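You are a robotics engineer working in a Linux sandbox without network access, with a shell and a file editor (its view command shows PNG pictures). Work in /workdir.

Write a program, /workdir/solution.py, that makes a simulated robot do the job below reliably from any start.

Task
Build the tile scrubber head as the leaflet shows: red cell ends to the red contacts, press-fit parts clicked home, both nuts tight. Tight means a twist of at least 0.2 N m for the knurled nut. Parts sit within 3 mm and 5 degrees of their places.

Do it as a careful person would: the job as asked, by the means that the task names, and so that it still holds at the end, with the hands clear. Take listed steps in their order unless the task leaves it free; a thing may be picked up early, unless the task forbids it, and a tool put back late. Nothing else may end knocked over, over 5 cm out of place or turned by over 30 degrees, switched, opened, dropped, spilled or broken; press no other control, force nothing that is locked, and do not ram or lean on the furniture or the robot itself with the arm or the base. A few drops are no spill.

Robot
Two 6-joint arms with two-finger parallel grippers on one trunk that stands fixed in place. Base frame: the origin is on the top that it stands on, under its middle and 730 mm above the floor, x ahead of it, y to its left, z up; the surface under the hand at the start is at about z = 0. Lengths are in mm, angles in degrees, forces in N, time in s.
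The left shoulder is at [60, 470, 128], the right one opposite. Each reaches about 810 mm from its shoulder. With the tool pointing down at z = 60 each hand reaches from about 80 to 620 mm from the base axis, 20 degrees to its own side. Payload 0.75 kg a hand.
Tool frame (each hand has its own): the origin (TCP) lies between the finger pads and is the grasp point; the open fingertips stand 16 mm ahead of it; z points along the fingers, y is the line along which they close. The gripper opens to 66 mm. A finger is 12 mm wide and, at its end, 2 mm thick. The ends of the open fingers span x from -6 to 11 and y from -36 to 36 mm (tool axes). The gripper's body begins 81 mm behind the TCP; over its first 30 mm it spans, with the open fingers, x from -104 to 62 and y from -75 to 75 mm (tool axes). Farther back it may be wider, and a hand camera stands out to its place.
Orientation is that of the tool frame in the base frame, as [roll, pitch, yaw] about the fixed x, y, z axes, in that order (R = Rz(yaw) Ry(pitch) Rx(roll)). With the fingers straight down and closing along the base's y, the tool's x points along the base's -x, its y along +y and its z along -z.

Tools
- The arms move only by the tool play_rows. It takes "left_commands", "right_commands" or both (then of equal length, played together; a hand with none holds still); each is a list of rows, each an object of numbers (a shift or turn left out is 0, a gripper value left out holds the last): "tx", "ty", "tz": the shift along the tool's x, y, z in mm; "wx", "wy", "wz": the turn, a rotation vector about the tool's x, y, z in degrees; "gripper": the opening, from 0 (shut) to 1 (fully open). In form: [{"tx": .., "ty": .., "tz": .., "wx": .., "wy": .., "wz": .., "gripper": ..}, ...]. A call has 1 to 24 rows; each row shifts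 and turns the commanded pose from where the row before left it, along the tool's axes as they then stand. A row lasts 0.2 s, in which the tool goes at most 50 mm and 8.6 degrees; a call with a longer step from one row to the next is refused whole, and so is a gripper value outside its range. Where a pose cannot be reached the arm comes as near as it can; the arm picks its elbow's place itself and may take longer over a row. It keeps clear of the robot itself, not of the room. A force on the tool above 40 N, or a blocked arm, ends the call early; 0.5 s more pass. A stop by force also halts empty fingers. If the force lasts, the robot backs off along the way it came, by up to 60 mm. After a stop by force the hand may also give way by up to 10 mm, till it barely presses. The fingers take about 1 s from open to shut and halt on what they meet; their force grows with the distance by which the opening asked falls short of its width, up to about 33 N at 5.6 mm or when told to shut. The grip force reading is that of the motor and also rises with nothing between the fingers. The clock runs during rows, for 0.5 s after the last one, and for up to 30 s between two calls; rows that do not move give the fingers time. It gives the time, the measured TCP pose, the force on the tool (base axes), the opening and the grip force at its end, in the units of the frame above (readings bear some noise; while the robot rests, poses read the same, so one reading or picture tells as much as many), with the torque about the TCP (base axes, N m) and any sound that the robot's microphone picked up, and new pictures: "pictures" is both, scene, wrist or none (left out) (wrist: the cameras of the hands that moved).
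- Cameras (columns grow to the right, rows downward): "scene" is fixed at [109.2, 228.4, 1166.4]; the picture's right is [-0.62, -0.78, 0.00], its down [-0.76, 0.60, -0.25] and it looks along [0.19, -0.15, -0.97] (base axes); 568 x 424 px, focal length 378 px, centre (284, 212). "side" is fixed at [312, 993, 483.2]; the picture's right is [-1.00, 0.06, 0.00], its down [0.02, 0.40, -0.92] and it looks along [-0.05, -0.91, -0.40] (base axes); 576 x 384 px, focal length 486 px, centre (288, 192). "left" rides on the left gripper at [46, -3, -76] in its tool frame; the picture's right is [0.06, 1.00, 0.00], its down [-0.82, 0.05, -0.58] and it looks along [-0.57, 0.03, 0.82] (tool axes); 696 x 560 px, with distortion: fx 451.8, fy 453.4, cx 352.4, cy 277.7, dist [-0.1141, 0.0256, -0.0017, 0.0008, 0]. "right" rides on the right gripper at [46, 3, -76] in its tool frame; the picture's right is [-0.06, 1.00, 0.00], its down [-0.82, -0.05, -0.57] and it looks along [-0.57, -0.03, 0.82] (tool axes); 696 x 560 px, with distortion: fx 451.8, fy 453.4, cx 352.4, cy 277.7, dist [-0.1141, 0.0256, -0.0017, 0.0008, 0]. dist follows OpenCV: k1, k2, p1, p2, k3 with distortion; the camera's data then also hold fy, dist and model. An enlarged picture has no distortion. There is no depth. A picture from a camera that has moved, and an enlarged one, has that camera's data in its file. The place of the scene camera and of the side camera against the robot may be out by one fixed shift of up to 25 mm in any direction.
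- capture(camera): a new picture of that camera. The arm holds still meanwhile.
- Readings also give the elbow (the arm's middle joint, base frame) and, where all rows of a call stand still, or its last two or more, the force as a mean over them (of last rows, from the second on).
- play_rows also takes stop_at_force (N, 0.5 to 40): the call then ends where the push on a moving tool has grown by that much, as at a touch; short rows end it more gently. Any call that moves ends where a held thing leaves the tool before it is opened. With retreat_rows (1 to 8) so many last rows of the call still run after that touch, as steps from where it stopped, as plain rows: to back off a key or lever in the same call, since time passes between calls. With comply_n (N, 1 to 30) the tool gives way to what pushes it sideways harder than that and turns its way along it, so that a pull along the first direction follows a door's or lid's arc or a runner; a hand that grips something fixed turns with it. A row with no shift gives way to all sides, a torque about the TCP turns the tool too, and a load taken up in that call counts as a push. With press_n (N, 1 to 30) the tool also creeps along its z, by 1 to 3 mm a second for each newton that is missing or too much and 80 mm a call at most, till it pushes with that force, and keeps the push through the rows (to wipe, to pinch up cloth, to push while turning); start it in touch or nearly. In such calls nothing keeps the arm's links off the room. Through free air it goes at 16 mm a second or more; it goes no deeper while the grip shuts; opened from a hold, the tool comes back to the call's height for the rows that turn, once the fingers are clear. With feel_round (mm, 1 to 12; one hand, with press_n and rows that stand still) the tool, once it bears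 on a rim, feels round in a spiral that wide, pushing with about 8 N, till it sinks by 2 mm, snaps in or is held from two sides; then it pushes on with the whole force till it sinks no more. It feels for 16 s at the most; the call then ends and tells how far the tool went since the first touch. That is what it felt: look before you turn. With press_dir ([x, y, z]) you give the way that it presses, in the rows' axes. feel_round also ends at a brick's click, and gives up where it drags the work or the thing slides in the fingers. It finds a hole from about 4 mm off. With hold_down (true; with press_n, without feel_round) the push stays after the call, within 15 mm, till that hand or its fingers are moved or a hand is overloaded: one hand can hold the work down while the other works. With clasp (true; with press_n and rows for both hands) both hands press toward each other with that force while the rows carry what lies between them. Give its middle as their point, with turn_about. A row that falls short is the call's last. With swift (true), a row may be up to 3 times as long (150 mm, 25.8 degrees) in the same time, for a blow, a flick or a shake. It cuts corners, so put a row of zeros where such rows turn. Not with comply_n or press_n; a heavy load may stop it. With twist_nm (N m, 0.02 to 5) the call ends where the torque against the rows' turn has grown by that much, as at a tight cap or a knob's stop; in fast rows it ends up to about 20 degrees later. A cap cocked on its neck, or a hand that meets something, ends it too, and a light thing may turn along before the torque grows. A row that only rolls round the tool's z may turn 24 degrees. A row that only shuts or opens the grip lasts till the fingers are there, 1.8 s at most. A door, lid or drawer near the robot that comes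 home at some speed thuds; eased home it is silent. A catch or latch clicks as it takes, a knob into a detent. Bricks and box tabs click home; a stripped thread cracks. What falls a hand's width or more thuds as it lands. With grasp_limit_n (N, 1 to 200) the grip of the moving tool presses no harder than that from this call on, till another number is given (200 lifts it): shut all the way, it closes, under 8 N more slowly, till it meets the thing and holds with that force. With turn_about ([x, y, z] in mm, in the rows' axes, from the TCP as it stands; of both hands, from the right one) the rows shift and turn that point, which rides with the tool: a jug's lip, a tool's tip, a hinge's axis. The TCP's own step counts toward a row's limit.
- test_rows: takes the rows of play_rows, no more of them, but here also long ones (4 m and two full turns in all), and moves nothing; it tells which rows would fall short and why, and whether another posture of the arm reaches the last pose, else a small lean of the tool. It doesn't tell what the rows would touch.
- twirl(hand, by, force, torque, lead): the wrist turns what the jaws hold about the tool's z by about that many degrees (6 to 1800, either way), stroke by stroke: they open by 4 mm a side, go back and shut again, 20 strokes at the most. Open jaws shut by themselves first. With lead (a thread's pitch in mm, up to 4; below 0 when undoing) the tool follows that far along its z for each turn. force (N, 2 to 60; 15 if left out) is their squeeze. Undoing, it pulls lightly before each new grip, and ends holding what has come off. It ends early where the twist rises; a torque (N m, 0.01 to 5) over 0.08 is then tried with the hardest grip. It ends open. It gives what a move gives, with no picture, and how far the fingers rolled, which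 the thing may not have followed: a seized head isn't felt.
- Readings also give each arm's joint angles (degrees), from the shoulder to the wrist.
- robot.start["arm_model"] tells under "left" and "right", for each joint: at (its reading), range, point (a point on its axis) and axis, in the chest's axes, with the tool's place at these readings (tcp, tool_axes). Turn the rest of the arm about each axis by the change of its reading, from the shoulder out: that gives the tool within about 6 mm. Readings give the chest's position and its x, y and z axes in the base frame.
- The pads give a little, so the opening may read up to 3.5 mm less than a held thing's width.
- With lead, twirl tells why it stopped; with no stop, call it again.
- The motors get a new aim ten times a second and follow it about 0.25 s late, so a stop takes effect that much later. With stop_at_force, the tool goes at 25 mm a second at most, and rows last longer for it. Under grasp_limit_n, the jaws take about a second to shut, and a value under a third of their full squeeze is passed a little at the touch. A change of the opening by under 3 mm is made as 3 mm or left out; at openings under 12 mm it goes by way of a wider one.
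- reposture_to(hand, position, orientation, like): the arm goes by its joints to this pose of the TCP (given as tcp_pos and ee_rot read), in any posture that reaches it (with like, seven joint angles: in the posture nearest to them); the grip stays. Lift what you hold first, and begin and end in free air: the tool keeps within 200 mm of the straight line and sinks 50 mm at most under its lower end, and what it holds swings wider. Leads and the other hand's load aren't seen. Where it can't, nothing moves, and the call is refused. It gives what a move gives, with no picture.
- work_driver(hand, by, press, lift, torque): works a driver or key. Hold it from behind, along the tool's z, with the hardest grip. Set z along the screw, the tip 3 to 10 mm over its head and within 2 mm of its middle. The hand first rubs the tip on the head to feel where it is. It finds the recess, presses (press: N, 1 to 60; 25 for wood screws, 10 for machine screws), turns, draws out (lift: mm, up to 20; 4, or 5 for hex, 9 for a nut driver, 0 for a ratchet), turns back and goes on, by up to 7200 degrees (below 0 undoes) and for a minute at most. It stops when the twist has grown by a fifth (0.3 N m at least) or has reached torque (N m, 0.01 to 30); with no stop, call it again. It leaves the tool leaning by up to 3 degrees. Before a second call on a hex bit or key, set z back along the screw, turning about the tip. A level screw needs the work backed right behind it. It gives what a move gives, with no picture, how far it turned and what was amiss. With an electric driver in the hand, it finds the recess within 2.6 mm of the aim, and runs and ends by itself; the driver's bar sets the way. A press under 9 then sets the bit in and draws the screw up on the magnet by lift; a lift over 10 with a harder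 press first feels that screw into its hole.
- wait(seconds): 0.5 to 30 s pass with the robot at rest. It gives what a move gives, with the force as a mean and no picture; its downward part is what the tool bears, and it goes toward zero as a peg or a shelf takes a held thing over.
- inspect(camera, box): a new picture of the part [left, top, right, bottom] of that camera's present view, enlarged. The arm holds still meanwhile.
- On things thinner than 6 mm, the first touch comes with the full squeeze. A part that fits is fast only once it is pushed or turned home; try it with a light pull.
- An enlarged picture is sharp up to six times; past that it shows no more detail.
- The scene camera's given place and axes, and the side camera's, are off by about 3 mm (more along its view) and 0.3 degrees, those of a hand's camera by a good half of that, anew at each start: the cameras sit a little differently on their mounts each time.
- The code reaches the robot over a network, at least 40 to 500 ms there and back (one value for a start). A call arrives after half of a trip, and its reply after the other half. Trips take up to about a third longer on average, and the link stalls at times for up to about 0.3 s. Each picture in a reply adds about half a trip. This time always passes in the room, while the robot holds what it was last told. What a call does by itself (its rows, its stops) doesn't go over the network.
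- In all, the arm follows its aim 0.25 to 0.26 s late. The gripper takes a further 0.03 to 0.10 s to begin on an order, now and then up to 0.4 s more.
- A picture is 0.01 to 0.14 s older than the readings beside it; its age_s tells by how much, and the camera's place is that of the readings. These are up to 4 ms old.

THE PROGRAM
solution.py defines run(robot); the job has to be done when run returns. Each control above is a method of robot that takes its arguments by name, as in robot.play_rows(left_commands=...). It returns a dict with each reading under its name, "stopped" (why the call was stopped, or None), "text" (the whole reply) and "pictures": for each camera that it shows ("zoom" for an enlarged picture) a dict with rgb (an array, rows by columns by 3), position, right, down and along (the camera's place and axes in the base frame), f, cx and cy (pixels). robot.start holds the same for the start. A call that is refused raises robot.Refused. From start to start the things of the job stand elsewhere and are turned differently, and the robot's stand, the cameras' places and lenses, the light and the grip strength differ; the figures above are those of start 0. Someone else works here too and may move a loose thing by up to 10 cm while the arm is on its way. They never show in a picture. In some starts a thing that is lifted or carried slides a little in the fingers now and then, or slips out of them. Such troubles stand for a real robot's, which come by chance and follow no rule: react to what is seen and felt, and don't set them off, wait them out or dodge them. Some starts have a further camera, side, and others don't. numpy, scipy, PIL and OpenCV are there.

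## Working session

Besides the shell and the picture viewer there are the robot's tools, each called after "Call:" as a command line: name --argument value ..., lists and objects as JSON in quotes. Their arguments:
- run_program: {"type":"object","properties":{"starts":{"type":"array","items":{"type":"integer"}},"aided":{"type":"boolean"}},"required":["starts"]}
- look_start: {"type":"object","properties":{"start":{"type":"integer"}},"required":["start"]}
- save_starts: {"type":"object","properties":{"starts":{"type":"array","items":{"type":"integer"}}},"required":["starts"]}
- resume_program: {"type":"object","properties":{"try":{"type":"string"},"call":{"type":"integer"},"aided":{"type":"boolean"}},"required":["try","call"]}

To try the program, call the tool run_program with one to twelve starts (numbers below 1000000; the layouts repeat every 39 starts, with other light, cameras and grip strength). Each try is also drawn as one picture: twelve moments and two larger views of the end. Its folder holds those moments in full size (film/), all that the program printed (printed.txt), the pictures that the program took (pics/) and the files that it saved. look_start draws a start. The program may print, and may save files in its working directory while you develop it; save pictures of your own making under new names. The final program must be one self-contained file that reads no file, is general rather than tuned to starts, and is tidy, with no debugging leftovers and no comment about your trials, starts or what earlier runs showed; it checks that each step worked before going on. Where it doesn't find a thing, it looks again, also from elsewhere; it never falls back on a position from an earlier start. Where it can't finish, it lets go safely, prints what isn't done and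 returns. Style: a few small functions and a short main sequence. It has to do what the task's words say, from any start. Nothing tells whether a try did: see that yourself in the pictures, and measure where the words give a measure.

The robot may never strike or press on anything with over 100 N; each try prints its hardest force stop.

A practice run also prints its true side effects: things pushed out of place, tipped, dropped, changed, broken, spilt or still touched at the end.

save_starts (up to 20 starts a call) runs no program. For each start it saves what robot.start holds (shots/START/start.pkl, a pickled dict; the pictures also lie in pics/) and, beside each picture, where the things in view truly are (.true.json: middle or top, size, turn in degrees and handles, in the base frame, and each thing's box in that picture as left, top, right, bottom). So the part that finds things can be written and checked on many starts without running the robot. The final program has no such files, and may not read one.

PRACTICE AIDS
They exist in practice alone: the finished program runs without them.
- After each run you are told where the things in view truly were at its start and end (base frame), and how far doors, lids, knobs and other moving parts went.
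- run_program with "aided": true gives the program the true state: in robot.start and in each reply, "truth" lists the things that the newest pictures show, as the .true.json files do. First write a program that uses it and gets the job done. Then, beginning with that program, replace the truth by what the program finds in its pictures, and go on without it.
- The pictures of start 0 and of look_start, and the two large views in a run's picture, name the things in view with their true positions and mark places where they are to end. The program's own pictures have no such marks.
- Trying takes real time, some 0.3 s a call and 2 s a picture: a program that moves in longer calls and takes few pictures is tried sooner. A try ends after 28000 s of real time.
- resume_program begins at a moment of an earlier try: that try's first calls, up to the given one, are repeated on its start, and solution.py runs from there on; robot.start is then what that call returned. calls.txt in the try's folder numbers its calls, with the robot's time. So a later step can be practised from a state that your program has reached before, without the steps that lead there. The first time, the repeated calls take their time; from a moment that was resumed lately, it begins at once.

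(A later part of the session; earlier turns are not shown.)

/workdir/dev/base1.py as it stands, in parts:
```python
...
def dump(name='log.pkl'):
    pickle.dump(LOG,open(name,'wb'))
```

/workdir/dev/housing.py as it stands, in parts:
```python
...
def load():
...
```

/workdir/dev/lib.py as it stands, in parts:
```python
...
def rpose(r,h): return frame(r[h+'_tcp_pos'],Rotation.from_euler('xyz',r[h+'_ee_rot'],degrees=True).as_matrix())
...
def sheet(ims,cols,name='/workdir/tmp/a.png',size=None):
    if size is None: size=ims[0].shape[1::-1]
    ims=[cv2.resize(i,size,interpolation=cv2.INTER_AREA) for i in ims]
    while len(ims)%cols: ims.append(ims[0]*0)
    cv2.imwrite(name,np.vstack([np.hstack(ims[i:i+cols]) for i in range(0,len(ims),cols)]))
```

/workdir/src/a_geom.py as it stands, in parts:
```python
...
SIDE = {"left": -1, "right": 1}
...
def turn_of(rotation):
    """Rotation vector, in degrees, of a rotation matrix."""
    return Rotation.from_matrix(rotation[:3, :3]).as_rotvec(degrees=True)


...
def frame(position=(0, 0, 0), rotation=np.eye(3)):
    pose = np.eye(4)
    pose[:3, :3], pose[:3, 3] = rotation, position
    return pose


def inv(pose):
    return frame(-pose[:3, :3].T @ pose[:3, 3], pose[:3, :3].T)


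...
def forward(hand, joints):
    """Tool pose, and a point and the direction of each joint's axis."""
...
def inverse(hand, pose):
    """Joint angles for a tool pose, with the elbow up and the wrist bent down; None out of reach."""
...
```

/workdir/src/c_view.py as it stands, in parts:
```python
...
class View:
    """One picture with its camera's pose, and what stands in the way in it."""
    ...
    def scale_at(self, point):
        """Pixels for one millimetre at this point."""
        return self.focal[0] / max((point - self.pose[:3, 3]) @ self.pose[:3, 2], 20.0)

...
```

```bash
cd /workdir; cat dev/lib.py dev/fitlib.py dev/housing.py dev/parts.py dev/exp2.py; python3 -c "
import pickle;P,poses=pickle.load(open('tmp/hp2.pkl','rb'));print(P)"
```

```text
import glob,pickle,sys,time
for f in sorted(glob.glob('/workdir/src/[a-y]_*.py')): exec(compile(open(f).read(),f,'exec'))
np.set_printoptions(precision=2,suppress=True,linewidth=200)
def rpose(r,h): return frame(r[h+'_tcp_pos'],Rotation.from_euler('xyz',r[h+'_ee_rot'],degrees=True).as_matrix())
def draw(view,items,k=1,gamma=.65,im=None):
    if im is None: im=(255*(view.rgb[:,:,::-1]/255.)**gamma).astype(np.uint8); im=cv2.resize(im,None,fx=k,fy=k,interpolation=cv2.INTER_CUBIC)
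    for it in items:
        shape,pose=it[:2];col=it[2] if len(it)>2 else (255,0,255)
        _,e=view.visible_edges(shape,pose)
        for p in view.pixels(apply(pose,e[:,:3])): cv2.circle(im,tuple(((p+.5)*k*16-8).astype(int)),14,col,-1,cv2.LINE_AA,4)
    return im
def sheet(ims,cols,name='/workdir/tmp/a.png',size=None):
    if size is None: size=ims[0].shape[1::-1]
    ims=[cv2.resize(i,size,interpolation=cv2.INTER_AREA) for i in ims]
    while len(ims)%cols: ims.append(ims[0]*0)
    cv2.imwrite(name,np.vstack([np.hstack(ims[i:i+cols]) for i in range(0,len(ims),cols)]))
exec(open('/workdir/dev/lib.py').read())
def finger_shape(sign):
    sh=Shape()
    def sec(z,x0,x1,t): return [[x,sign*y,z] for x in (x0,x1) for y in (0,t)]
    sh.solid(sec(15.2,-2.6,8.2,1.2)+sec(-42,-21,21,21)).solid(sec(-42,-21,21,21)+sec(-45,-22,27,23)+sec(-52,-24,29,24)+sec(-76,-20,20,24))
    return sh
FING=[finger_shape(-1),finger_shape(1)]
def wrist_view(r,h,pic=None):
    pic=pic or r['pictures'][h];T=rpose(r,h);w=r[h+'_gripper_width']
    return View(pic,screens=[(f,T@frame([0,s*w/2,0]),1.2) for f,s in zip(FING,(-1,1))])
def realign(view,pose,shift):
    # turn about the eye so that the pose moves by this pixel shift
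    eye=view.pose[:3,3];c=view.pose[:3,:3]
    R=turn(np.degrees(c@np.array([-shift[1],shift[0],0])/view.focal[0]))
    return frame(eye+R@(pose[:3,3]-eye),R@pose[:3,:3])
def fit_params(build,P,free,obs,rounds=(4,3,2,2),sig=3.0):
    """obs: list of dict(view,pose,prior,stiff). joint fit of params."""
    for reach in rounds:
        sh=build(P);n=len(free);H=np.eye(n)/sig**2;g=np.zeros(n)
        alt=[build({**P,k:P[k]+.002}) for k in free];sc=[]
        for o in obs:
            v=o['view'];f=refine(v,sh,o['pose'],o['prior'],o['stiff'],(reach,reach));o['pose']=f.pose;o['score']=f.score;sc.append(f.score)
            idx,e=v.visible_edges(sh,o['pose'])
            if len(e)<12: continue
            pts,px,nr=v.trace(e,o['pose']);off,st=v.match(px,nr,reach+1);A=v.pull(pts,nr,o['pose'][:3,3]);eye=apply(inv(o['pose']),v.pose[:3,3])
            n0=len(sh.candidates(eye));B=[]
            for a in alt:
                c=a.candidates(eye)
                B.append(((v.pixels(apply(o['pose'],c[idx,:3]))-px)*nr).sum(1)/.002 if len(c)==n0 else np.zeros(len(idx)))
            B=np.array(B).T;w=e[:,6]*st/(1+(off/(.6*reach))**2)**2
            Haa=(A.T*w)@A+o['stiff'];Hab=(A.T*w)@B;ga=(A.T*w)@off-o['stiff']@gap(o['prior'],o['pose'])
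            H+=(B.T*w)@B-Hab.T@np.linalg.solve(Haa,Hab);g+=(B.T*w)@off-Hab.T@np.linalg.solve(Haa,ga)
        d=np.linalg.solve(H,g)
        for k,x in zip(free,d): P[k]+=float(np.clip(x*1.2,-2,2))
        print('reach',reach,'score %.3f'%np.mean(sc),'max step %.2f'%np.abs(d).max())
    print({k:round(P[k],2) for k in P})
    return P
exec(open('/workdir/dev/fitlib.py').read())
def build(P):
    g=type('o',(),P);s=Shape(2.5)
    s.outline(rectangle((2*g.ix,2*g.iy)),g.rim).outline(rectangle((2*g.ix,2*g.iy)),g.deck)
    for k in (-1,1):
        s.line([k*g.ox,-112,g.rim],[k*g.ox,112,g.rim]).line([-65,k*g.oy,g.rim],[65,k*g.oy,g.rim])
        s.solid([[k*x,y,z] for x in (g.ix,g.ox) for y in (-g.oy,g.oy) for z in (0,g.rim)]).solid([[x,k*y,z] for x in (-g.ox,g.ox) for y in (g.iy,g.oy) for z in (0,g.rim)])
        for y in (g.p1,g.p2): s.turned([(g.br,g.deck,1),(g.br,g.bt,1),(g.pr,g.bt,1),(g.pr,g.pt-1.2,0),(g.pr2,g.pt,1)],(g.px,k*y))
        s.turned([(g.sr,g.deck,1),(g.sr,g.st,1),(g.tr,g.st,1),(g.tr,g.tt-1.2,0),(g.tr2,g.tt,1)],(k*g.sx,0))
        cy=k*g.cy
        s.block((g.bw,g.bl),g.deck,g.bh,(g.cx,cy),0)
        for j in (-1,1):
            s.block((g.kw,g.kt),g.deck,g.kh,(g.cx,cy+j*g.ky))
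            for i in (-1,1): s.block((g.lw,g.ll),g.deck,g.lh,(g.cx+i*g.lx,cy+j*g.ly))
    s.ring(g.wr,g.deck,(g.wx,g.wy))
    s.block((g.fw,g.fl),g.deck,g.fh,(g.fx,g.fy)).outline(rectangle((g.fiw,g.fil),(g.fx,g.fy)),g.fh)
    s.block((g.mw,g.ml),g.deck,g.mh,(g.mx,g.my)).outline(rectangle((g.miw,g.mil),(g.mx,g.my)),g.mh)
    return s
P=dict(ix=70,iy=117,ox=73,oy=120,rim=58,deck=22,p1=18.3,p2=61,px=0,br=6.3,bt=38,pr=2.8,pr2=2,pt=51,sr=7,st=58,tr=3,tr2=2,tt=76,sx=58,
 cy=57,cx=-45,bw=10,bl=52,bh=24,kw=17,kt=3,kh=40,ky=36.5,lw=3,ll=6,lh=34,lx=11,ly=25,wr=14.5,wx=26,wy=18.3,fw=18,fl=24.5,fh=31,fx=44,fy=79,fiw=11,fil=17,mw=26,ml=38.5,mh=31,mx=44,my=-56,miw=19,mil=31)
def load():
    obs=[]
    for run,hy in (('004_start0',0),('005_start0',0),('005_start1',-50),('005_start2',0)):
        L=pickle.load(open(f'/workdir/runs/{run}/log.pkl','rb'))
        for i,x in enumerate(L):
            h,r=x[0],x[2]
            if h in SIDE and h in r['pictures'] and not (run[:3]=='004' and i>60):
                H=frame([400,hy,17]);obs.append(dict(run=run,h=h,r=r,view=wrist_view(r,h),pose=H,prior=H,stiff=firmness(30,6)))
    return obs
if __name__=='__main__':
    obs=load();sh=build(P);t=time.time()
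    for o in obs:
        v=o['view'];c=best_shifts(v,sh,o['pose'],64,4,3)
        fits=[refine(v,sh,realign(v,o['pose'],s),o['prior'],o['stiff'],(16,12,8,8,5,3)) for _,s in c]
        f=max(fits,key=lambda f:f.score);o['pose']=f.pose;o['score']=f.score
    print(time.time()-t,np.array([o['score'] for o in obs]))
    sheet([draw(o['view'],[(sh,o['pose'])]) for o in [obs[i] for i in (1,7,14,17,46,50)]],3)
    pickle.dump([o['pose'] for o in obs],open('/workdir/tmp/hp.pkl','wb'))
exec(open('/workdir/dev/fitlib.py').read())
class O:
    def __init__(s,P): s.__dict__.update(P)
def plug(P):
    g=O(P);s=Shape(1.0)
    s.block((g.w,g.d),g.z,g.h).block((g.fw,g.fd),g.c,g.z-.01).outline(rectangle((g.fw-2*g.c2,g.fd-2*g.c2)),0,.5)
    return s
def motor(P):
    g=O(P);return Shape(1.0).turned([(g.r0,0,.5),(g.r,g.z0,.5),(g.r,g.z1,1),(g.r1,g.z1+.01,0),(g.r1,g.z2,.5),(g.r2,g.z3,.5),(g.s,g.z3,.5),(g.s,g.h,1)])
def gearb(P):
    g=O(P);s=Shape(1.0).gear(int(g.n),g.root,g.tip,0,g.z,g.land,g.base).turned([(g.hub,g.z,.5),(g.hub,g.h,1)]).ring(g.bore,g.h+.01).ring(g.mouth,-.01,weight=.5)
    return s
def drive(P):
    g=O(P);return Shape(1.0).gear(int(g.n),g.root,g.tip,0,g.z,g.land,g.base).turned([(g.hub,g.z,.5),(g.hub,g.z1,.7),(g.top,g.h,.7)])
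def nut(P):
    g=O(P);return Shape(1.0).gear(int(g.n),g.root,g.tip,g.z,g.h,g.land,g.base).turned([(g.hub,0,1),(g.hub,g.z,.5)]).ring(g.bore,g.h+.01).ring(g.mouth,-.01)
def lock(P):
    g=O(P);return Shape(1.5).turned([(g.r,0,1),(g.r,g.z,1),(g.k,g.z,.5),(g.k,g.z1,.5),(g.k1,g.h,.5)])
def cell(P):
    g=O(P);return Shape(1.0).turned([(g.r0,0,.5),(g.r,g.z0,.5),(g.r,g.z1,1),(g.r,g.z2,.5),(g.r0,g.h,.5)])
def disc(P):
    g=O(P);return Shape(2.5).turned([(g.r,0,1),(g.r,g.z,1),(g.k,g.z,.7),(g.k,g.h,1)]).ring(g.bore,g.h+.01)
def ring(P):
    g=O(P);s=Shape(2.5).turned([(g.r,0,1),(g.r,g.z,.5)]).ring(g.hole,g.z+.01).ring(g.inner,g.h).ring(g.outer,g.h)
    for a in range(0,360,30): s.solid([rz(a+b)@[r,0,z] for b in (0,30) for r in (g.inner+1.5,g.outer) for z in (g.z,g.h-.5)])
    return s
def plate(P):
    g=O(P);s=Shape(2.5).block((g.w,g.l),0,g.z,foot=.5).block((g.tw,g.tl),g.z,g.h,foot=.7)
    for k in (-1,1):
        s.turned([(g.br,g.z,.5),(g.br,g.bh,1)],(0,k*g.by)).ring(g.bi,g.bh+.01,(0,k*g.by)).ring(g.hr,g.z+.01,(k*g.hx,0))
    return s
K={'fuse':(plug,dict(w=20,d=14,z=10,h=26,fw=16,fd=9.5,c=1.5,c2=1.5),'z fw fd c c2 d h'),
'control module':(plug,dict(w=34,d=22,z=10,h=26,fw=30,fd=18,c=1.5,c2=1.5),'z fw fd d'),
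'motor':(motor,dict(r0=12.5,r=14,z0=1.5,z1=31,r1=13.8,z2=33,r2=13,z3=34,s=2,h=45),'r0 z0 z1 r1 z2 r2 z3 s h'),
'idler gear':(gearb,dict(n=24,root=15.3,tip=17.5,z=7,h=15,hub=7,bore=3.2,mouth=4.5,land=.14,base=.32),'root z hub bore mouth land base'),
'pinion':(gearb,dict(n=12,root=6.5,tip=8.5,z=8,h=16,hub=5.3,bore=2.2,mouth=3,land=.14,base=.32),'root z h hub bore land base'),
'drive gear':(drive,dict(n=31,root=21.3,tip=23.5,z=7,z1=48,h=50,hub=5.2,top=3.6,land=.14,base=.32),'root z z1 hub top land base'),
'knurled nut':(nut,dict(n=20,root=12,tip=13,z=5,h=14,hub=7.4,bore=3.3,mouth=4,land=.14,base=.36),'root z hub bore mouth'),
'brush lock':(lock,dict(r=26,z=3,k=10.5,z1=14.5,k1=9.3,h=16),'z k z1 k1 h'),
'battery cell':(cell,dict(r0=8,r=9,z0=1,z1=53,z2=64,h=65),'r0 r z0 z1 z2'),
'driving disc':(disc,dict(r=54.5,z=4,k=19,h=16,bore=6),'z k h bore'),
'brush ring':(ring,dict(r=54.5,z=5,hole=20,inner=31,outer=52,h=29),'z hole inner outer h'),
'sole plate':(plate,dict(w=146,l=240,z=3,tw=6,tl=26,h=23,br=10,bh=6,by=61,bi=6,hr=3.6,hx=57),'w z tw tl h br bh by bi hr hx')}
def observations(name):
    obs=[]
    for s in (0,1,2,3,4,7,9):
        L=pickle.load(open(f'/workdir/runs/006_start{s}/log.pkl','rb'))
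        for i,x in enumerate(L):
            if x[0] in SIDE and x[2]['pictures']:
                r=x[2];h=x[0];pic=r['pictures'][h];zoomed=i+1<len(L) and L[i+1][0]=='zoom'+name
                if zoomed and name!='battery cell': pic=L[i+1][2]['pictures']['zoom']
                elif not (zoomed or name in ('driving disc','brush ring','sole plate')): continue
                v=wrist_view(r,h,pic)
                for t in r['truth']:
                    c=np.array(t['centre'])
                    if t['name']==name and v.shows(c[None],20)[0] and norm(c-v.pose[:3,3])<250: obs.append(dict(view=v,t=t,s=s,i=i))
    return obs
def locate(o,name,sh,P):
    v,t=o['view'],o['t'];c=np.array(t['centre']);tilt=t['tilt'];cands=[]
    if name=='battery cell': Rs=[rx(90)]
    elif name in('fuse','control module'): Rs=[rz(a)@rx(tilt) for a in range(0,360 if tilt else 180,15)]
    elif name=='sole plate': Rs=[rz(t['yaw']+90)]
    elif tilt in(0,180): Rs=[rx(tilt)@rz(a*360/P.get('n',1)/4) for a in range(4 if 'n' in P else 1)]
    else: Rs=[rz(a)@rx(tilt)@rz(b*360/P.get('n',1)/3) for a in range(0,360,15) for b in range(3 if 'n' in P else 1)]
    k=v.scale_at(c)
    for R in Rs:
        p=frame(c-R@[0,0,P['h']/2],R)
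        for s,sft in best_shifts(v,sh,p,int(16*k),max(2,int(k*.6)),2): cands.append((s,realign(v,p,sft)))
    cands.sort(key=lambda x:-x[0]);st=firmness(6,5)
    fits=[refine(v,sh,p,p,st,[max(2,k*x) for x in (1.5,1,.7,.5,.4,.3)]) for _,p in cands[:10]]
    f=max(fits,key=lambda f:f.score*f.count**.5);o.update(pose=f.pose,prior=f.pose,stiff=st,score=f.score)
if __name__=='__main__':
    ims=[]
    for name in sys.argv[1:]:
        b,P,free=K[name];obs=observations(name);sh=b(P)
        for o in obs: locate(o,name,sh,P)
        print(name,[(o['s'],o['i'],round(o['score'],2)) for o in obs])
        if 'n' in P:
            for n in range(P['n']-2,P['n']+3):
                Q={**P,'n':n};oo=[dict(o) for o in obs if o['t']['tilt'] in(0,180)][:3]
                for o in oo: locate(o,name,b(Q),Q)
                print(n,np.mean([o['score'] for o in oo]).round(2),end='; ')
            print()
        top=max(o['score'] for o in obs);obs=[o for o in obs if o['score']>.5*top]
        fit_params(b,P,free.split(),obs,(6,5,4,3,3),1.0)
        ims+=[draw(o['view'],[(b(P),o['pose'])]) for o in obs[::max(1,len(obs)//3)][:3]]
    sheet(ims,4,size=(464,374))
import pickle
LOG=[]
def mk(h,p,tilt=0,spin=0,az=0):
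    d=np.array(p)-shoulder(h);return frame(p,rz(math.degrees(math.atan2(d[1],d[0]))+az)@ry(180-tilt)@rz(spin))
class Both:
    def __init__(s,robot): s.robot=robot;s.take(robot.start);s.aim={h:inverse(h,frame(s.r[h+'_tcp_pos'],ry(180))) for h in SIDE}
    def take(s,r):
        s.r=r;s.q={h:inverse(h,frame(r[h+'_tcp_pos'],Rotation.from_euler('xyz',r[h+'_ee_rot'],degrees=True).as_matrix())) for h in SIDE}
    def play(s,tag,aims,**k):
        cmd={}
        for h in aims:
            A=forward(h,s.aim[h])[0];rows=[]
            for a in aims[h]:
                B=forward(h,a)[0];d=inv(A)@B;rows.append(dict(zip(('tx','ty','tz','wx','wy','wz'),map(float,np.r_[d[:3,3],turn_of(d)]))));A=B
            cmd[h+'_commands']=rows;s.aim[h]=aims[h][-1].copy()
        s.take(s.robot.play_rows(**cmd,**k))
        if s.r['stopped']:
            print(tag,s.r['stopped'])
            for h in aims: s.aim[h]=s.q[h].copy()
        LOG.append(dict(tag=tag,q=s.q,aim=dict(s.aim),r={k:v for k,v in s.r.items() if k!='pictures'}))
    def to(s,tag,goal,n,still=0,**k):
        t=(np.arange(n)+1)/n;t=np.r_[t*t*(3-2*t),[1]*still]
        s.play(tag,{h:[s.aim[h]+(goal[h]-s.aim[h])*x for x in t] for h in goal},**k)
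def run(robot):
    try: main(robot)
    finally: pickle.dump(LOG,open('log.pkl','wb'))
def main(robot):
    rng=np.random.default_rng(1);B=Both(robot);print(B.r['left_tcp_pos'],B.r['left_ee_rot'],B.r['right_tcp_pos'],B.r['right_ee_rot'])
    B.to('still',B.aim,1)
    Q={h:inverse(h,mk(h,[560,-SIDE[h]*140+0,150],25)) for h in SIDE}
    Q={h:np.array([10.,34,66,0,52,10]) for h in SIDE}
    Q['left'][0]=55;Q['right'][0]=5
    B.to('go',{h:Q[h]-[0,8,0,0,0,0] for h in SIDE},24)
    Q={h:Q[h]-[0,6,0,0,0,0] for h in SIDE}
    B.to('go',Q,6,2)
    for joints in ((2,4),(0,3)):
        step={h:np.eye(6)[j]*(.04 if j==0 else .12) for h,j in zip(SIDE,joints)}
        for sg in [1]*14+[-1]*20: B.to('stair%d'%joints[0],{h:B.aim[h]+sg*step[h] for h in SIDE},1)
        B.to('go',Q,2)
    back=np.array([.8,3.4,2,-1.8,-2.5,1.5])
    for n in (3,8):
        for i in range(5):
            G={h:Q[h]+rng.normal(0,.15,6) for h in SIDE}
            t=(np.arange(n)+1)/n
            B.play('canon%d'%n,{h:[G[h]-back]*2+[G[h]-back*(1-x) for x in t]+[G[h]] for h in SIDE})
    B.to('rest',B.aim,3)
    amp=np.array([.35,1.6,-.9,-.7,-.9,.7])
    for i in range(5):
        G={h:Q[h]+rng.normal(0,.4,6) for h in SIDE}
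        B.play('dither',{h:[G[h]+amp*(-1)**(k//2)*(1-(k//2)/10) for k in range(20)]+[G[h]] for h in SIDE})
    for i in range(5):
        G={h:Q[h]+rng.normal(0,.4,6) for h in SIDE}
        B.play('dither1',{h:[G[h]+1.5*amp*(-1)**k*(1-k/12) for k in range(12)]+[G[h]] for h in SIDE})
    B.to('j2',{h:B.aim[h]+[0,1.2,0,0,0,0] for h in SIDE},1)
    for i in range(4): B.to('j2',{h:B.aim[h]+[0,.25,0,0,0,0] for h in SIDE},2)
    pickle.dump(LOG,open('log.pkl','wb'))
{'ix': 70.04807131665268, 'iy': 117.852978313695, 'ox': 73.96061261466133, 'oy': 121.7796324133893, 'rim': 53.988095274781536, 'deck': 22, 'p1': 18.29502842471148, 'p2': 61, 'px': 0.0017415580872669379, 'br': 6.384313223189107, 'bt': 37.356891129506, 'pr': 2.928099508714157, 'pr2': 1.9227070829403177, 'pt': 50.56284484581907, 'sr': 7.083473773845923, 'st': 54.36265575686666, 'tr': 3.175484775942471, 'tr2': 2.059695955540717, 'tt': 71.58293016795359, 'sx': 56.98586182616778, 'cy': 55.96682834143294, 'cx': -43.7158141683594, 'bw': 10.646673439957356, 'bl': 51.84967180464806, 'bh': 24.468101071622712, 'kw': 15.862801893701468, 'kt': 3.794987538540347, 'kh': 38.86224334169869, 'ky': 35.82436833384144, 'lw': 2.78391101024544, 'll': 5.591987597934295, 'lh': 35.11751764965576, 'lx': 11.081955045138658, 'ly': 24.4321957285453, 'wr': 14.350326740381327, 'wx': 27.21299742130585, 'wy': 18.325486802490335, 'fw': 18.059950623997526, 'fl': 24.131029951026356, 'fh': 31.450093112213185, 'fx': 44.786570612206184, 'fy': 79.3726172296636, 'fiw': 10.568216642036539, 'fil': 17.039276814314167, 'mw': 26.08305618977174, 'ml': 38.27968733810813, 'mh': 31.419139681956715, 'mx': 44.746625677716246, 'my': -55.95531295055533, 'miw': 18.798799400042462, 'mil': 31.311982170826653}
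```

View /workdir/start0/pics/000_scene.png

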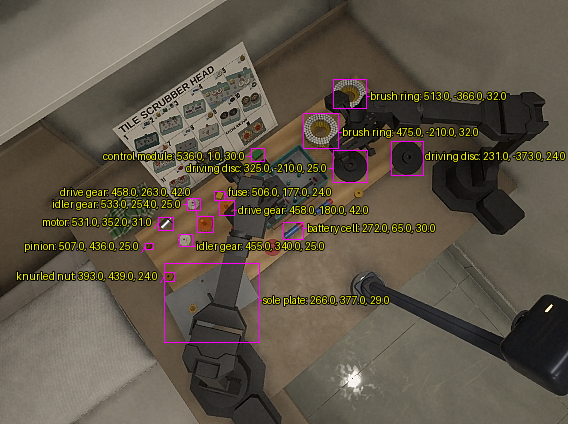

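View /workdir/start0/pics/000_right.png

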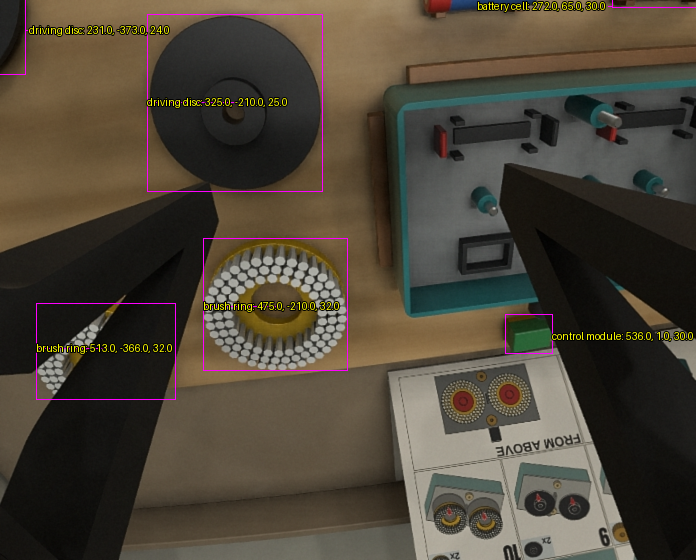

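```bash
cd /workdir; ls runs runs/006_start0 runs/006_start0/pics | head -80; ls tmp | head -50; python3 - <<'E'
import json,glob,pickle
for s in range(20):
    t=json.load(open(glob.glob(f'shots/{s}/pics/*scene.true.json')[0]))
    t=t['things'] if isinstance(t,dict) and 'things' in t else t
    if s==0: print(t)
E
```

```text
runs:
002_start1
003_start2
004_start0
005_start0
005_start1
005_start2
006_start0
006_start1
006_start2
006_start3
006_start4
006_start7
006_start9
007_start0
007_start18
007_start8
007_start9
008_start0
008_start9
009_start0
009_start9

runs/006_start0:
calls.txt
film
film.png
log.pkl
pics
printed.txt
solution.py

runs/006_start0/pics:
000_left.json
000_left.png
000_right.json
000_right.png
000_scene.json
000_scene.png
000_side.json
000_side.png
004_scene.json
004_scene.png
005_zoom.json
005_zoom.png
006_zoom.json
006_zoom.png
007_zoom.json
007_zoom.png
008_zoom.json
008_zoom.png
009_zoom.json
009_zoom.png
010_zoom.json
010_zoom.png
011_zoom.json
011_zoom.png
012_zoom.json
012_zoom.png
016_right.json
016_right.png
017_right.json
017_right.png
021_right.json
021_right.png
022_right.json
022_right.png
026_right.json
026_right.png
027_right.json
027_right.png
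031_right.json
031_right.png
032_right.json
032_right.png
039_left.json
039_left.png
040_zoom.json
040_zoom.png
041_left.json
a.png
a.py
all.pkl
b.png
c.png
colours.pkl
err.pkl
hp.pkl
hp2.pkl
layouts.pkl
m0.png
m9.png
mont.py
[{'name': 'sole plate', 'centre': [266.0, 377.0, 29.0], 'size': [240.0, 146.0, 23.0], 'yaw': 83.0, 'tilt': 0, 'foot_top_z': [17.0, 40.0], 'box': [164, 263, 259, 342]}, {'name': 'idler gear', 'centre': [455.0, 340.0, 25.0], 'size': [35.0, 35.0, 15.0], 'yaw': -90.0, 'tilt': 0, 'foot_top_z': [17.0, 32.0], 'box': [179, 234, 192, 246]}, {'name': 'drive gear', 'centre': [458.0, 180.0, 42.0], 'size': [47.0, 47.0, 50.0], 'yaw': -90.0, 'tilt': 0, 'foot_top_z': [17.0, 67.0], 'box': [219, 200, 234, 215]}, {'name': 'driving disc', 'centre': [325.0, -210.0, 25.0], 'size': [109.0, 109.0, 16.0], 'yaw': -90.0, 'tilt': 0, 'foot_top_z': [17.0, 33.0], 'box': [333, 150, 367, 182]}, {'name': 'brush ring', 'centre': [475.0, -210.0, 32.0], 'size': [109.0, 109.0, 29.0], 'yaw': -90.0, 'tilt': 0, 'foot_top_z': [17.0, 46.0], 'box': [303, 113, 338, 148]}, {'name': 'idler gear', 'centre': [533.0, 254.0, 25.0], 'size': [35.0, 35.0, 15.0], 'yaw': 176.0, 'tilt': 0, 'foot_top_z': [17.0, 32.0], 'box': [187, 198, 200, 210]}, {'name': 'drive gear', 'centre': [458.0, 263.0, 42.0], 'size': [47.0, 47.0, 50.0], 'yaw': -90.0, 'tilt': 0, 'foot_top_z': [17.0, 67.0], 'box': [197, 216, 213, 232]}, {'name': 'driving disc', 'centre': [231.0, -373.0, 24.0], 'size': [109.0, 109.0, 16.0], 'yaw': -7.0, 'tilt': 18, 'foot_top_z': [-2.0, 50.0], 'box': [391, 141, 423, 175]}, {'name': 'brush ring', 'centre': [513.0, -366.0, 32.0], 'size': [109.0, 109.0, 29.0], 'yaw': 145.0, 'tilt': 0, 'foot_top_z': [17.0, 46.0], 'box': [333, 79, 366, 108]}, {'name': 'motor', 'centre': [531.0, 352.0, 31.0], 'size': [28.0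, 28.0, 45.0], 'yaw': -170.0, 'tilt': 90, 'foot_top_z': [14.0, 47.0], 'box': [158, 217, 173, 230]}, {'name': 'pinion', 'centre': [507.0, 436.0, 25.0], 'size': [17.0, 17.0, 16.0], 'yaw': -136.0, 'tilt': 0, 'foot_top_z': [17.0, 33.0], 'box': [145, 243, 153, 249]}, {'name': 'control module', 'centre': [536.0, 1.0, 30.0], 'size': [34.0, 22.0, 26.0], 'yaw': 92.0, 'tilt': 0, 'foot_top_z': [17.0, 43.0], 'box': [251, 148, 264, 161]}, {'name': 'fuse', 'centre': [506.0, 177.0, 24.0], 'size': [20.0, 14.0, 26.0], 'yaw': -62.0, 'tilt': 90, 'foot_top_z': [17.0, 31.0], 'box': [214, 191, 224, 200]}, {'name': 'battery cell', 'centre': [272.0, 65.0, 30.0], 'size': [65.0, 18.0, 18.0], 'yaw': -90.0, 'tilt': 5, 'foot_top_z': [20.0, 40.0], 'box': [283, 222, 303, 239]}, {'name': 'knurled nut', 'centre': [393.0, 439.0, 24.0], 'size': [26.0, 26.0, 14.0], 'yaw': 100.0, 'tilt': 0, 'foot_top_z': [17.0, 31.0], 'box': [164, 272, 174, 281]}, {'name': 'brush lock', 'centre': [376.0, 193.0, 25.0], 'size': [52.0, 52.0, 16.0], 'yaw': -137.0, 'tilt': 0, 'foot_top_z': [17.0, 33.0]}]
```

```bash
cd /workdir; cat > tmp/zs.py <<'E'
exec(open('/workdir/dev/lib.py').read())
s=int(sys.argv[1])
L=pickle.load(open(f'/workdir/runs/006_start{s}/log.pkl','rb'))
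print([(i,x[0]) for i,x in enumerate(L)][:20])
ims=[x[2]['pictures']['zoom']['rgb'][:,:,::-1] for x in L if x[0]=='zoom']
print(ims[0].shape,len(ims))
sheet([(255*(i/255.)**.7).astype(np.uint8) for i in ims],4,size=(420,420))
E
python3 tmp/zs.py 0; cat runs/006_start0/solution.py | tail -60; ls pics
```

```text
[(0, 'start'), (1, 'right'), (2, 'left'), (3, 'scene'), (4, 'zoom'), (5, 'zoom'), (6, 'zoom'), (7, 'zoom'), (8, 'zoom'), (9, 'zoom'), (10, 'zoom'), (11, 'zoom'), (12, 'right'), (13, 'right'), (14, 'right'), (15, 'right'), (16, 'right'), (17, 'right'), (18, 'right'), (19, 'right')]
(424, 568, 3) 8
def dump(name='log.pkl'):
    pickle.dump(LOG,open(name,'wb'))
def proj(p,P):
    d=np.array(P)-p['position'];z=d@p['along'];return np.array([p['f']*(d@p['right'])/z+p['cx'],p['f']*(d@p['down'])/z+p['cy']])
def run(robot):
    L=Arm(robot,'left');R=Arm(robot,'right')
    LOG.append(('start',None,dict(robot.start),0))
    truth=robot.start['truth']
    T={}
    for t in truth: T.setdefault(t['name'],[]).append(t)
    key=tuple(int(v) for v in T['motor'][0]['centre'][:2])
    plan={(514,498):['idler gear','motor','knurled nut','fuse','pinion'],(549,398):['idler gear','pinion','motor','fuse','knurled nut'],
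          (499,281):['drive gear','sole plate','battery cell','idler gear'],(525,290):['motor','brush lock','knurled nut','drive gear','pinion'],
          (531,352):['driving disc','brush ring','control module'],(543,365):['fuse','control module','grip'],(544,339):['grip','hand']}[key]
    def home(A): A.go(mk(A.h,[280,-SG[A.h]*280,220],5))
    def park(A): A.go(mk(A.h,[150,-SG[A.h]*250,240],0))
    park(R);park(L)
    timed(robot.capture,'scene',camera='scene')
    sc=robot.start['pictures']['scene']
    for x in (270,480):
        for y in (-400,-130,130,400):
            u,v=proj(sc,[x,y,20]);w=sc['f']*200/1150
            try: timed(robot.inspect,'zoom',camera='scene',box=[max(0,u-w),max(0,v-w*.75),min(568,u+w),min(424,v+w*.75)])
            except robot.Refused as e: print(e)
    last=None
    for name in plan:
        if name=='grip':
            L.go(mk('left',[330,400,200],0))
            for g in (1,.75,.5,.25,0): L.play([{'gripper':g},{}],pictures='wrist')
            sd=robot.start['pictures']['side']
            for sp,g in ((0,1),(90,1),(90,0),(-90,.5),(170,.5)):
                L.go(mk('left',[330,400,200],0,sp),gripper=g,still=4)
                u,v=proj(sd,[330,400,290]);timed(robot.inspect,'sidezoom',L.cmd,camera='side',box=[max(0,u-150),max(0,v-110),min(576,u+150),min(384,v+110)])
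            L.go(mk('left',[330,400,200],0),gripper=1);park(L);continue
        if name=='hand':
            R.go(tf(rz(90)@ry(180-55),[300,-80,230]))
            for sp,g in ((0,1),(90,1),(90,.3),(-90,0),(170,.5)):
                L.go(tf(rz(-90)@ry(180)@rz(sp),[300,80,200]),gripper=g,still=4)
                timed(robot.capture,'hand',L.cmd,camera='right')
            continue
        for t in T[name]:
            c=np.array(t['centre']);A=L if c[1]>-20 else R
            if last not in (None,A): home(last);park(last)
            last=A
            d=np.linalg.norm((c-shoulder(A.h))[:2]);tilt=np.clip((d-500)/4,0,30)
            big=t['size'][0]>100
            for sp,h in ((0,110 if big else 60),(70,90 if big else 45)):
                p=c+[0,0,0];p[2]=t['foot_top_z'][1]+h
                if c[0]>480 and abs(c[1])<280: p[2]+=15
                if abs(c[1])<150: p[2]=max(p[2],125)
                M=mk(A.h,p,tilt,sp*-SG[A.h]);M[:3,3]+=M[:3,0]*h*.5*(c[0]>450)
                up=M.copy();up[2,3]=max(up[2,3],150)
                if sp==0:
                    U=A.cmd.copy();U[2,3]=max(U[2,3],150);A.go(U);A.go(up)
                A.go(M,'wrist')
                if not big:
                    u,v=proj(A.r['pictures'][A.h],c);w=110
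                    try: timed(robot.inspect,'zoom'+name,camera=A.h,box=[max(0,u-w),max(0,v-w*.8),min(696,u+w),min(560,v+w*.8)])
                    except robot.Refused as e: print(e)
    dump()
```

View /workdir/tmp/a.png

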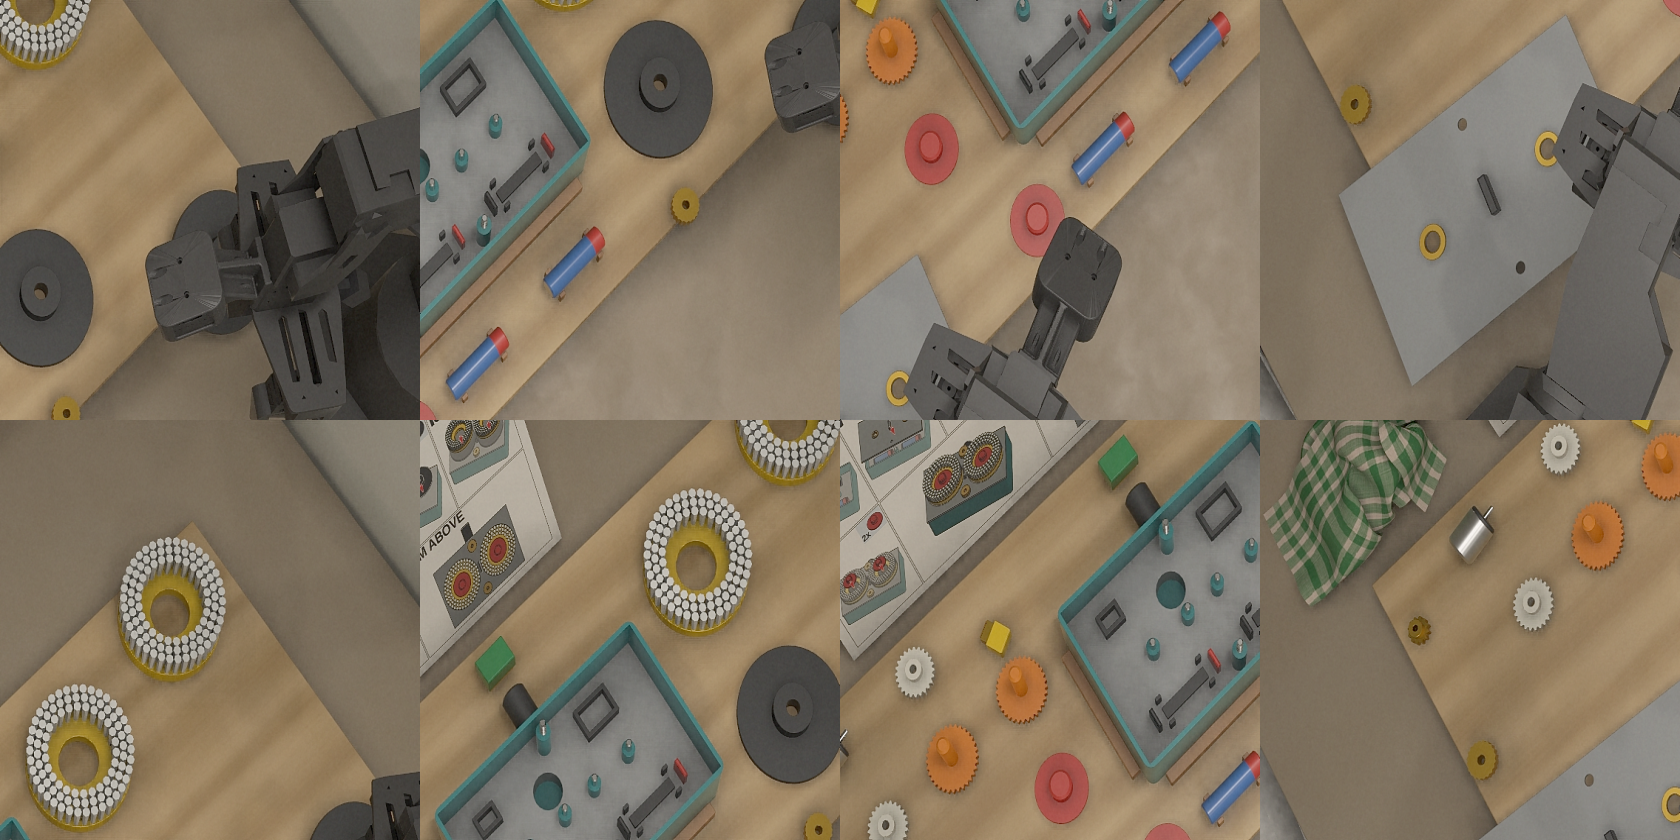

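```bash
cd /workdir
cat > dev/exp3.py <<'E'
import pickle
LOG={}
def enlarged(robot, scene, points, fineness):
    """One picture of the part of the scene around these points, pieced together from enlargements."""
    zoom = min(6.0, fineness / scene.scale_at(points.mean(axis=0)))
    pixels = np.clip(scene.pixels(points), 0, scene.size - 1)
    low, high, tile = pixels.min(axis=0), pixels.max(axis=0) + 1, np.floor(scene.size / zoom)
    low = np.floor(low)
    canvas = np.zeros((*np.ceil((high - low) * zoom).astype(int)[::-1], 3), np.uint8)
    centre = (scene.centre + 0.5 - low) * zoom
    n=0
    for cell in np.unique((pixels - low) // (tile - 2), axis=0):
        corner = np.minimum(low + cell * (tile - 2), scene.size - tile)
        piece = robot.inspect(camera="scene", box=[*map(int, corner), *map(int, corner + tile)])["pictures"]["zoom"]
        k = zoom * scene.focal[0] / piece["f"]
        shift = centre - k * np.array([piece["cx"], piece["cy"]]) + 0.5 * (k - 1)
        cv2.warpAffine(piece["rgb"], np.c_[k * np.eye(2), shift], canvas.shape[1::-1], canvas, borderMode=cv2.BORDER_TRANSPARENT)
        n+=1
    print(n,'tiles',canvas.shape,round(zoom,2))
    return dict(piece, rgb=canvas, f=zoom * scene.focal[0], fy=zoom * scene.focal[0], cx=centre[0], cy=centre[1])
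def run(robot):
    try:
        r=robot.start;LOG['start']=dict(r)
        aim={h:inverse(h,frame(r[h+'_tcp_pos'],Rotation.from_euler('xyz',r[h+'_ee_rot'],degrees=True).as_matrix())) for h in SIDE}
        goal=np.array([99.,-17,106,0,91,-90]);cmd={}
        print(aim)
        for h in SIDE:
            g=goal.copy();g[0]*=np.sign(aim[h][0]);g[5]=g[0]-np.sign(aim[h][0])*9
            g=np.array([99.,-17,106,0,91,90]) if False else g
            LOG['goal'+h]=g
        import sys
        for h in SIDE:
            best=None
            g=LOG['goal'+h];A=forward(h,aim[h])[0];rows=[];t=(np.arange(22)+1)/22;t=np.r_[t*t*(3-2*t),1,1]
            for x in t:
                B=forward(h,aim[h]+(g-aim[h])*x)[0];d=inv(A)@B;rows.append(dict(zip(('tx','ty','tz','wx','wy','wz'),map(float,np.r_[d[:3,3],turn_of(d)]))));A=B
            cmd[h+'_commands']=rows
        r=robot.play_rows(**cmd,pictures='scene');LOG['park']=r
        print(r['stopped'],r['left_tcp_pos'],r['right_tcp_pos'])
        scene=View(r['pictures']['scene'])
        pts=np.array([[x,y,20.] for x in range(130,611,20) for y in range(-560,521,20)])
        LOG['mosaic']=enlarged(robot,scene,pts,1.4)
    finally: pickle.dump(LOG,open('log.pkl','wb'))
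E
python3 - <<'E'
exec(open('/workdir/dev/lib.py').read())
r=pickle.load(open('/workdir/shots/0/start.pkl','rb'))
for h in SIDE:
    q=inverse(h,rpose(r,h));print(h,q,r[h+'_joint angles'])
    for g in ([99,-17,106,0,91,-90],[99,-17,106,0,91,90],[99,-17,106,0,91,0],[-99,-17,106,0,91,-90]):
        T,p,a=forward(h,g);print(g,T[:3,3],T[:3,0],p[2])
print(r['arm_model']['left'])
E
```

```text
left [51.5  15.35 67.31  0.   97.99 51.39] [51.5, 15.5, 0.0, 67.1, 0.0, 98.0, 51.4]
[99, -17, 106, 0, 91, -90] [ 17.82 203.7  237.67] [ 0.99 -0.16 -0.  ] [ 64.75 499.96 432.43]
[99, -17, 106, 0, 91, 90] [ 17.82 203.7  237.67] [-0.99  0.16 -0.  ] [ 64.75 499.96 432.43]
[99, -17, 106, 0, 91, 0] [ 17.82 203.7  237.67] [ 0.16  0.99 -0.  ] [ 64.75 499.96 432.43]
[-99, -17, 106, 0, 91, -90] [ 17.82 736.3  237.67] [-0.99 -0.16 -0.  ] [ 64.75 440.04 432.43]
right [50.62 10.01 74.9  -0.14 95.88 50.5 ] [50.6, 10.1, 0.0, 74.9, -0.1, 95.8, 50.5]
[99, -17, 106, 0, 91, -90] [  17.82 -203.7   237.67] [ 0.99  0.16 -0.  ] [  64.75 -499.96  432.43]
[99, -17, 106, 0, 91, 90] [  17.82 -203.7   237.67] [-0.99 -0.16 -0.  ] [  64.75 -499.96  432.43]
[99, -17, 106, 0, 91, 0] [  17.82 -203.7   237.67] [ 0.16 -0.99 -0.  ] [  64.75 -499.96  432.43]
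[-99, -17, 106, 0, 91, -90] [  17.82 -736.3   237.67] [-0.99  0.16 -0.  ] [  64.75 -440.04  432.43]
{'at': [51.55, 15.52, 0.0, 67.13, 0.03, 98.01, 51.42], 'range': [[-175.0, 175.0], [-104.0, 70.0], [0.0, 0.0], [2.0, 178.0], [-175.0, 175.0], [-105.0, 126.0], [-175.0, 175.0]], 'point': [[60.0, 470.0, -48.0], [60.0, 470.0, 0.0], [60.0, 470.0, 0.0], [145.6, 362.2, 273.2], [268.9, 206.9, 298.8], [330.6, 129.2, 311.6], [329.8, 130.1, 206.8]], 'axis': [[0.0, 0.0, -1.0], [0.7831, 0.6219, 0.0], [0.0, 0.0, 0.0], [0.7831, 0.6219, 0.0], [-0.6168, 0.7767, -0.1279], [0.7832, 0.6218, -0.0005], [0.0075, -0.0086, 0.9999]], 'slides': [False, False, False, False, False, False, False], 'tcp': [329.2, 130.9, 111.8], 'tool_axes': [[-1.0, 0.0015, 0.0068], [0.0015, 1.0, 0.0086], [-0.0067, 0.0086, -0.9999]]}
```

```bash
cd /workdir; python3 - <<'E'
s=open('dev/exp3.py').read()
i=s.index("        goal=np.array")
j=s.index("        print(r['stopped']")
s=s[:i]+'''        g=np.array([99.,-17,106,0,91,-90]);cmd={}
        for h in SIDE:
            A=forward(h,aim[h])[0];rows=[];t=(np.arange(36)+1)/36;t=np.r_[t*t*(3-2*t),1,1]
            for x in t:
                B=forward(h,aim[h]+(g-aim[h])*x)[0];d=inv(A)@B;rows.append(dict(zip(('tx','ty','tz','wx','wy','wz'),map(float,np.r_[d[:3,3],turn_of(d)]))));A=B
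            cmd[h+'_commands']=rows
        robot.play_rows(**{k:v[:19] for k,v in cmd.items()})
        r=robot.play_rows(**{k:v[19:] for k,v in cmd.items()},pictures='scene');LOG['park']=r
'''+s[j:]
open('dev/exp3.py','w').write(s)
E
cat src/[a-c]_*.py dev/exp3.py > solution.py; python3 -c "import ast;ast.parse(open('solution.py').read())"
```

```text
(no output)
```

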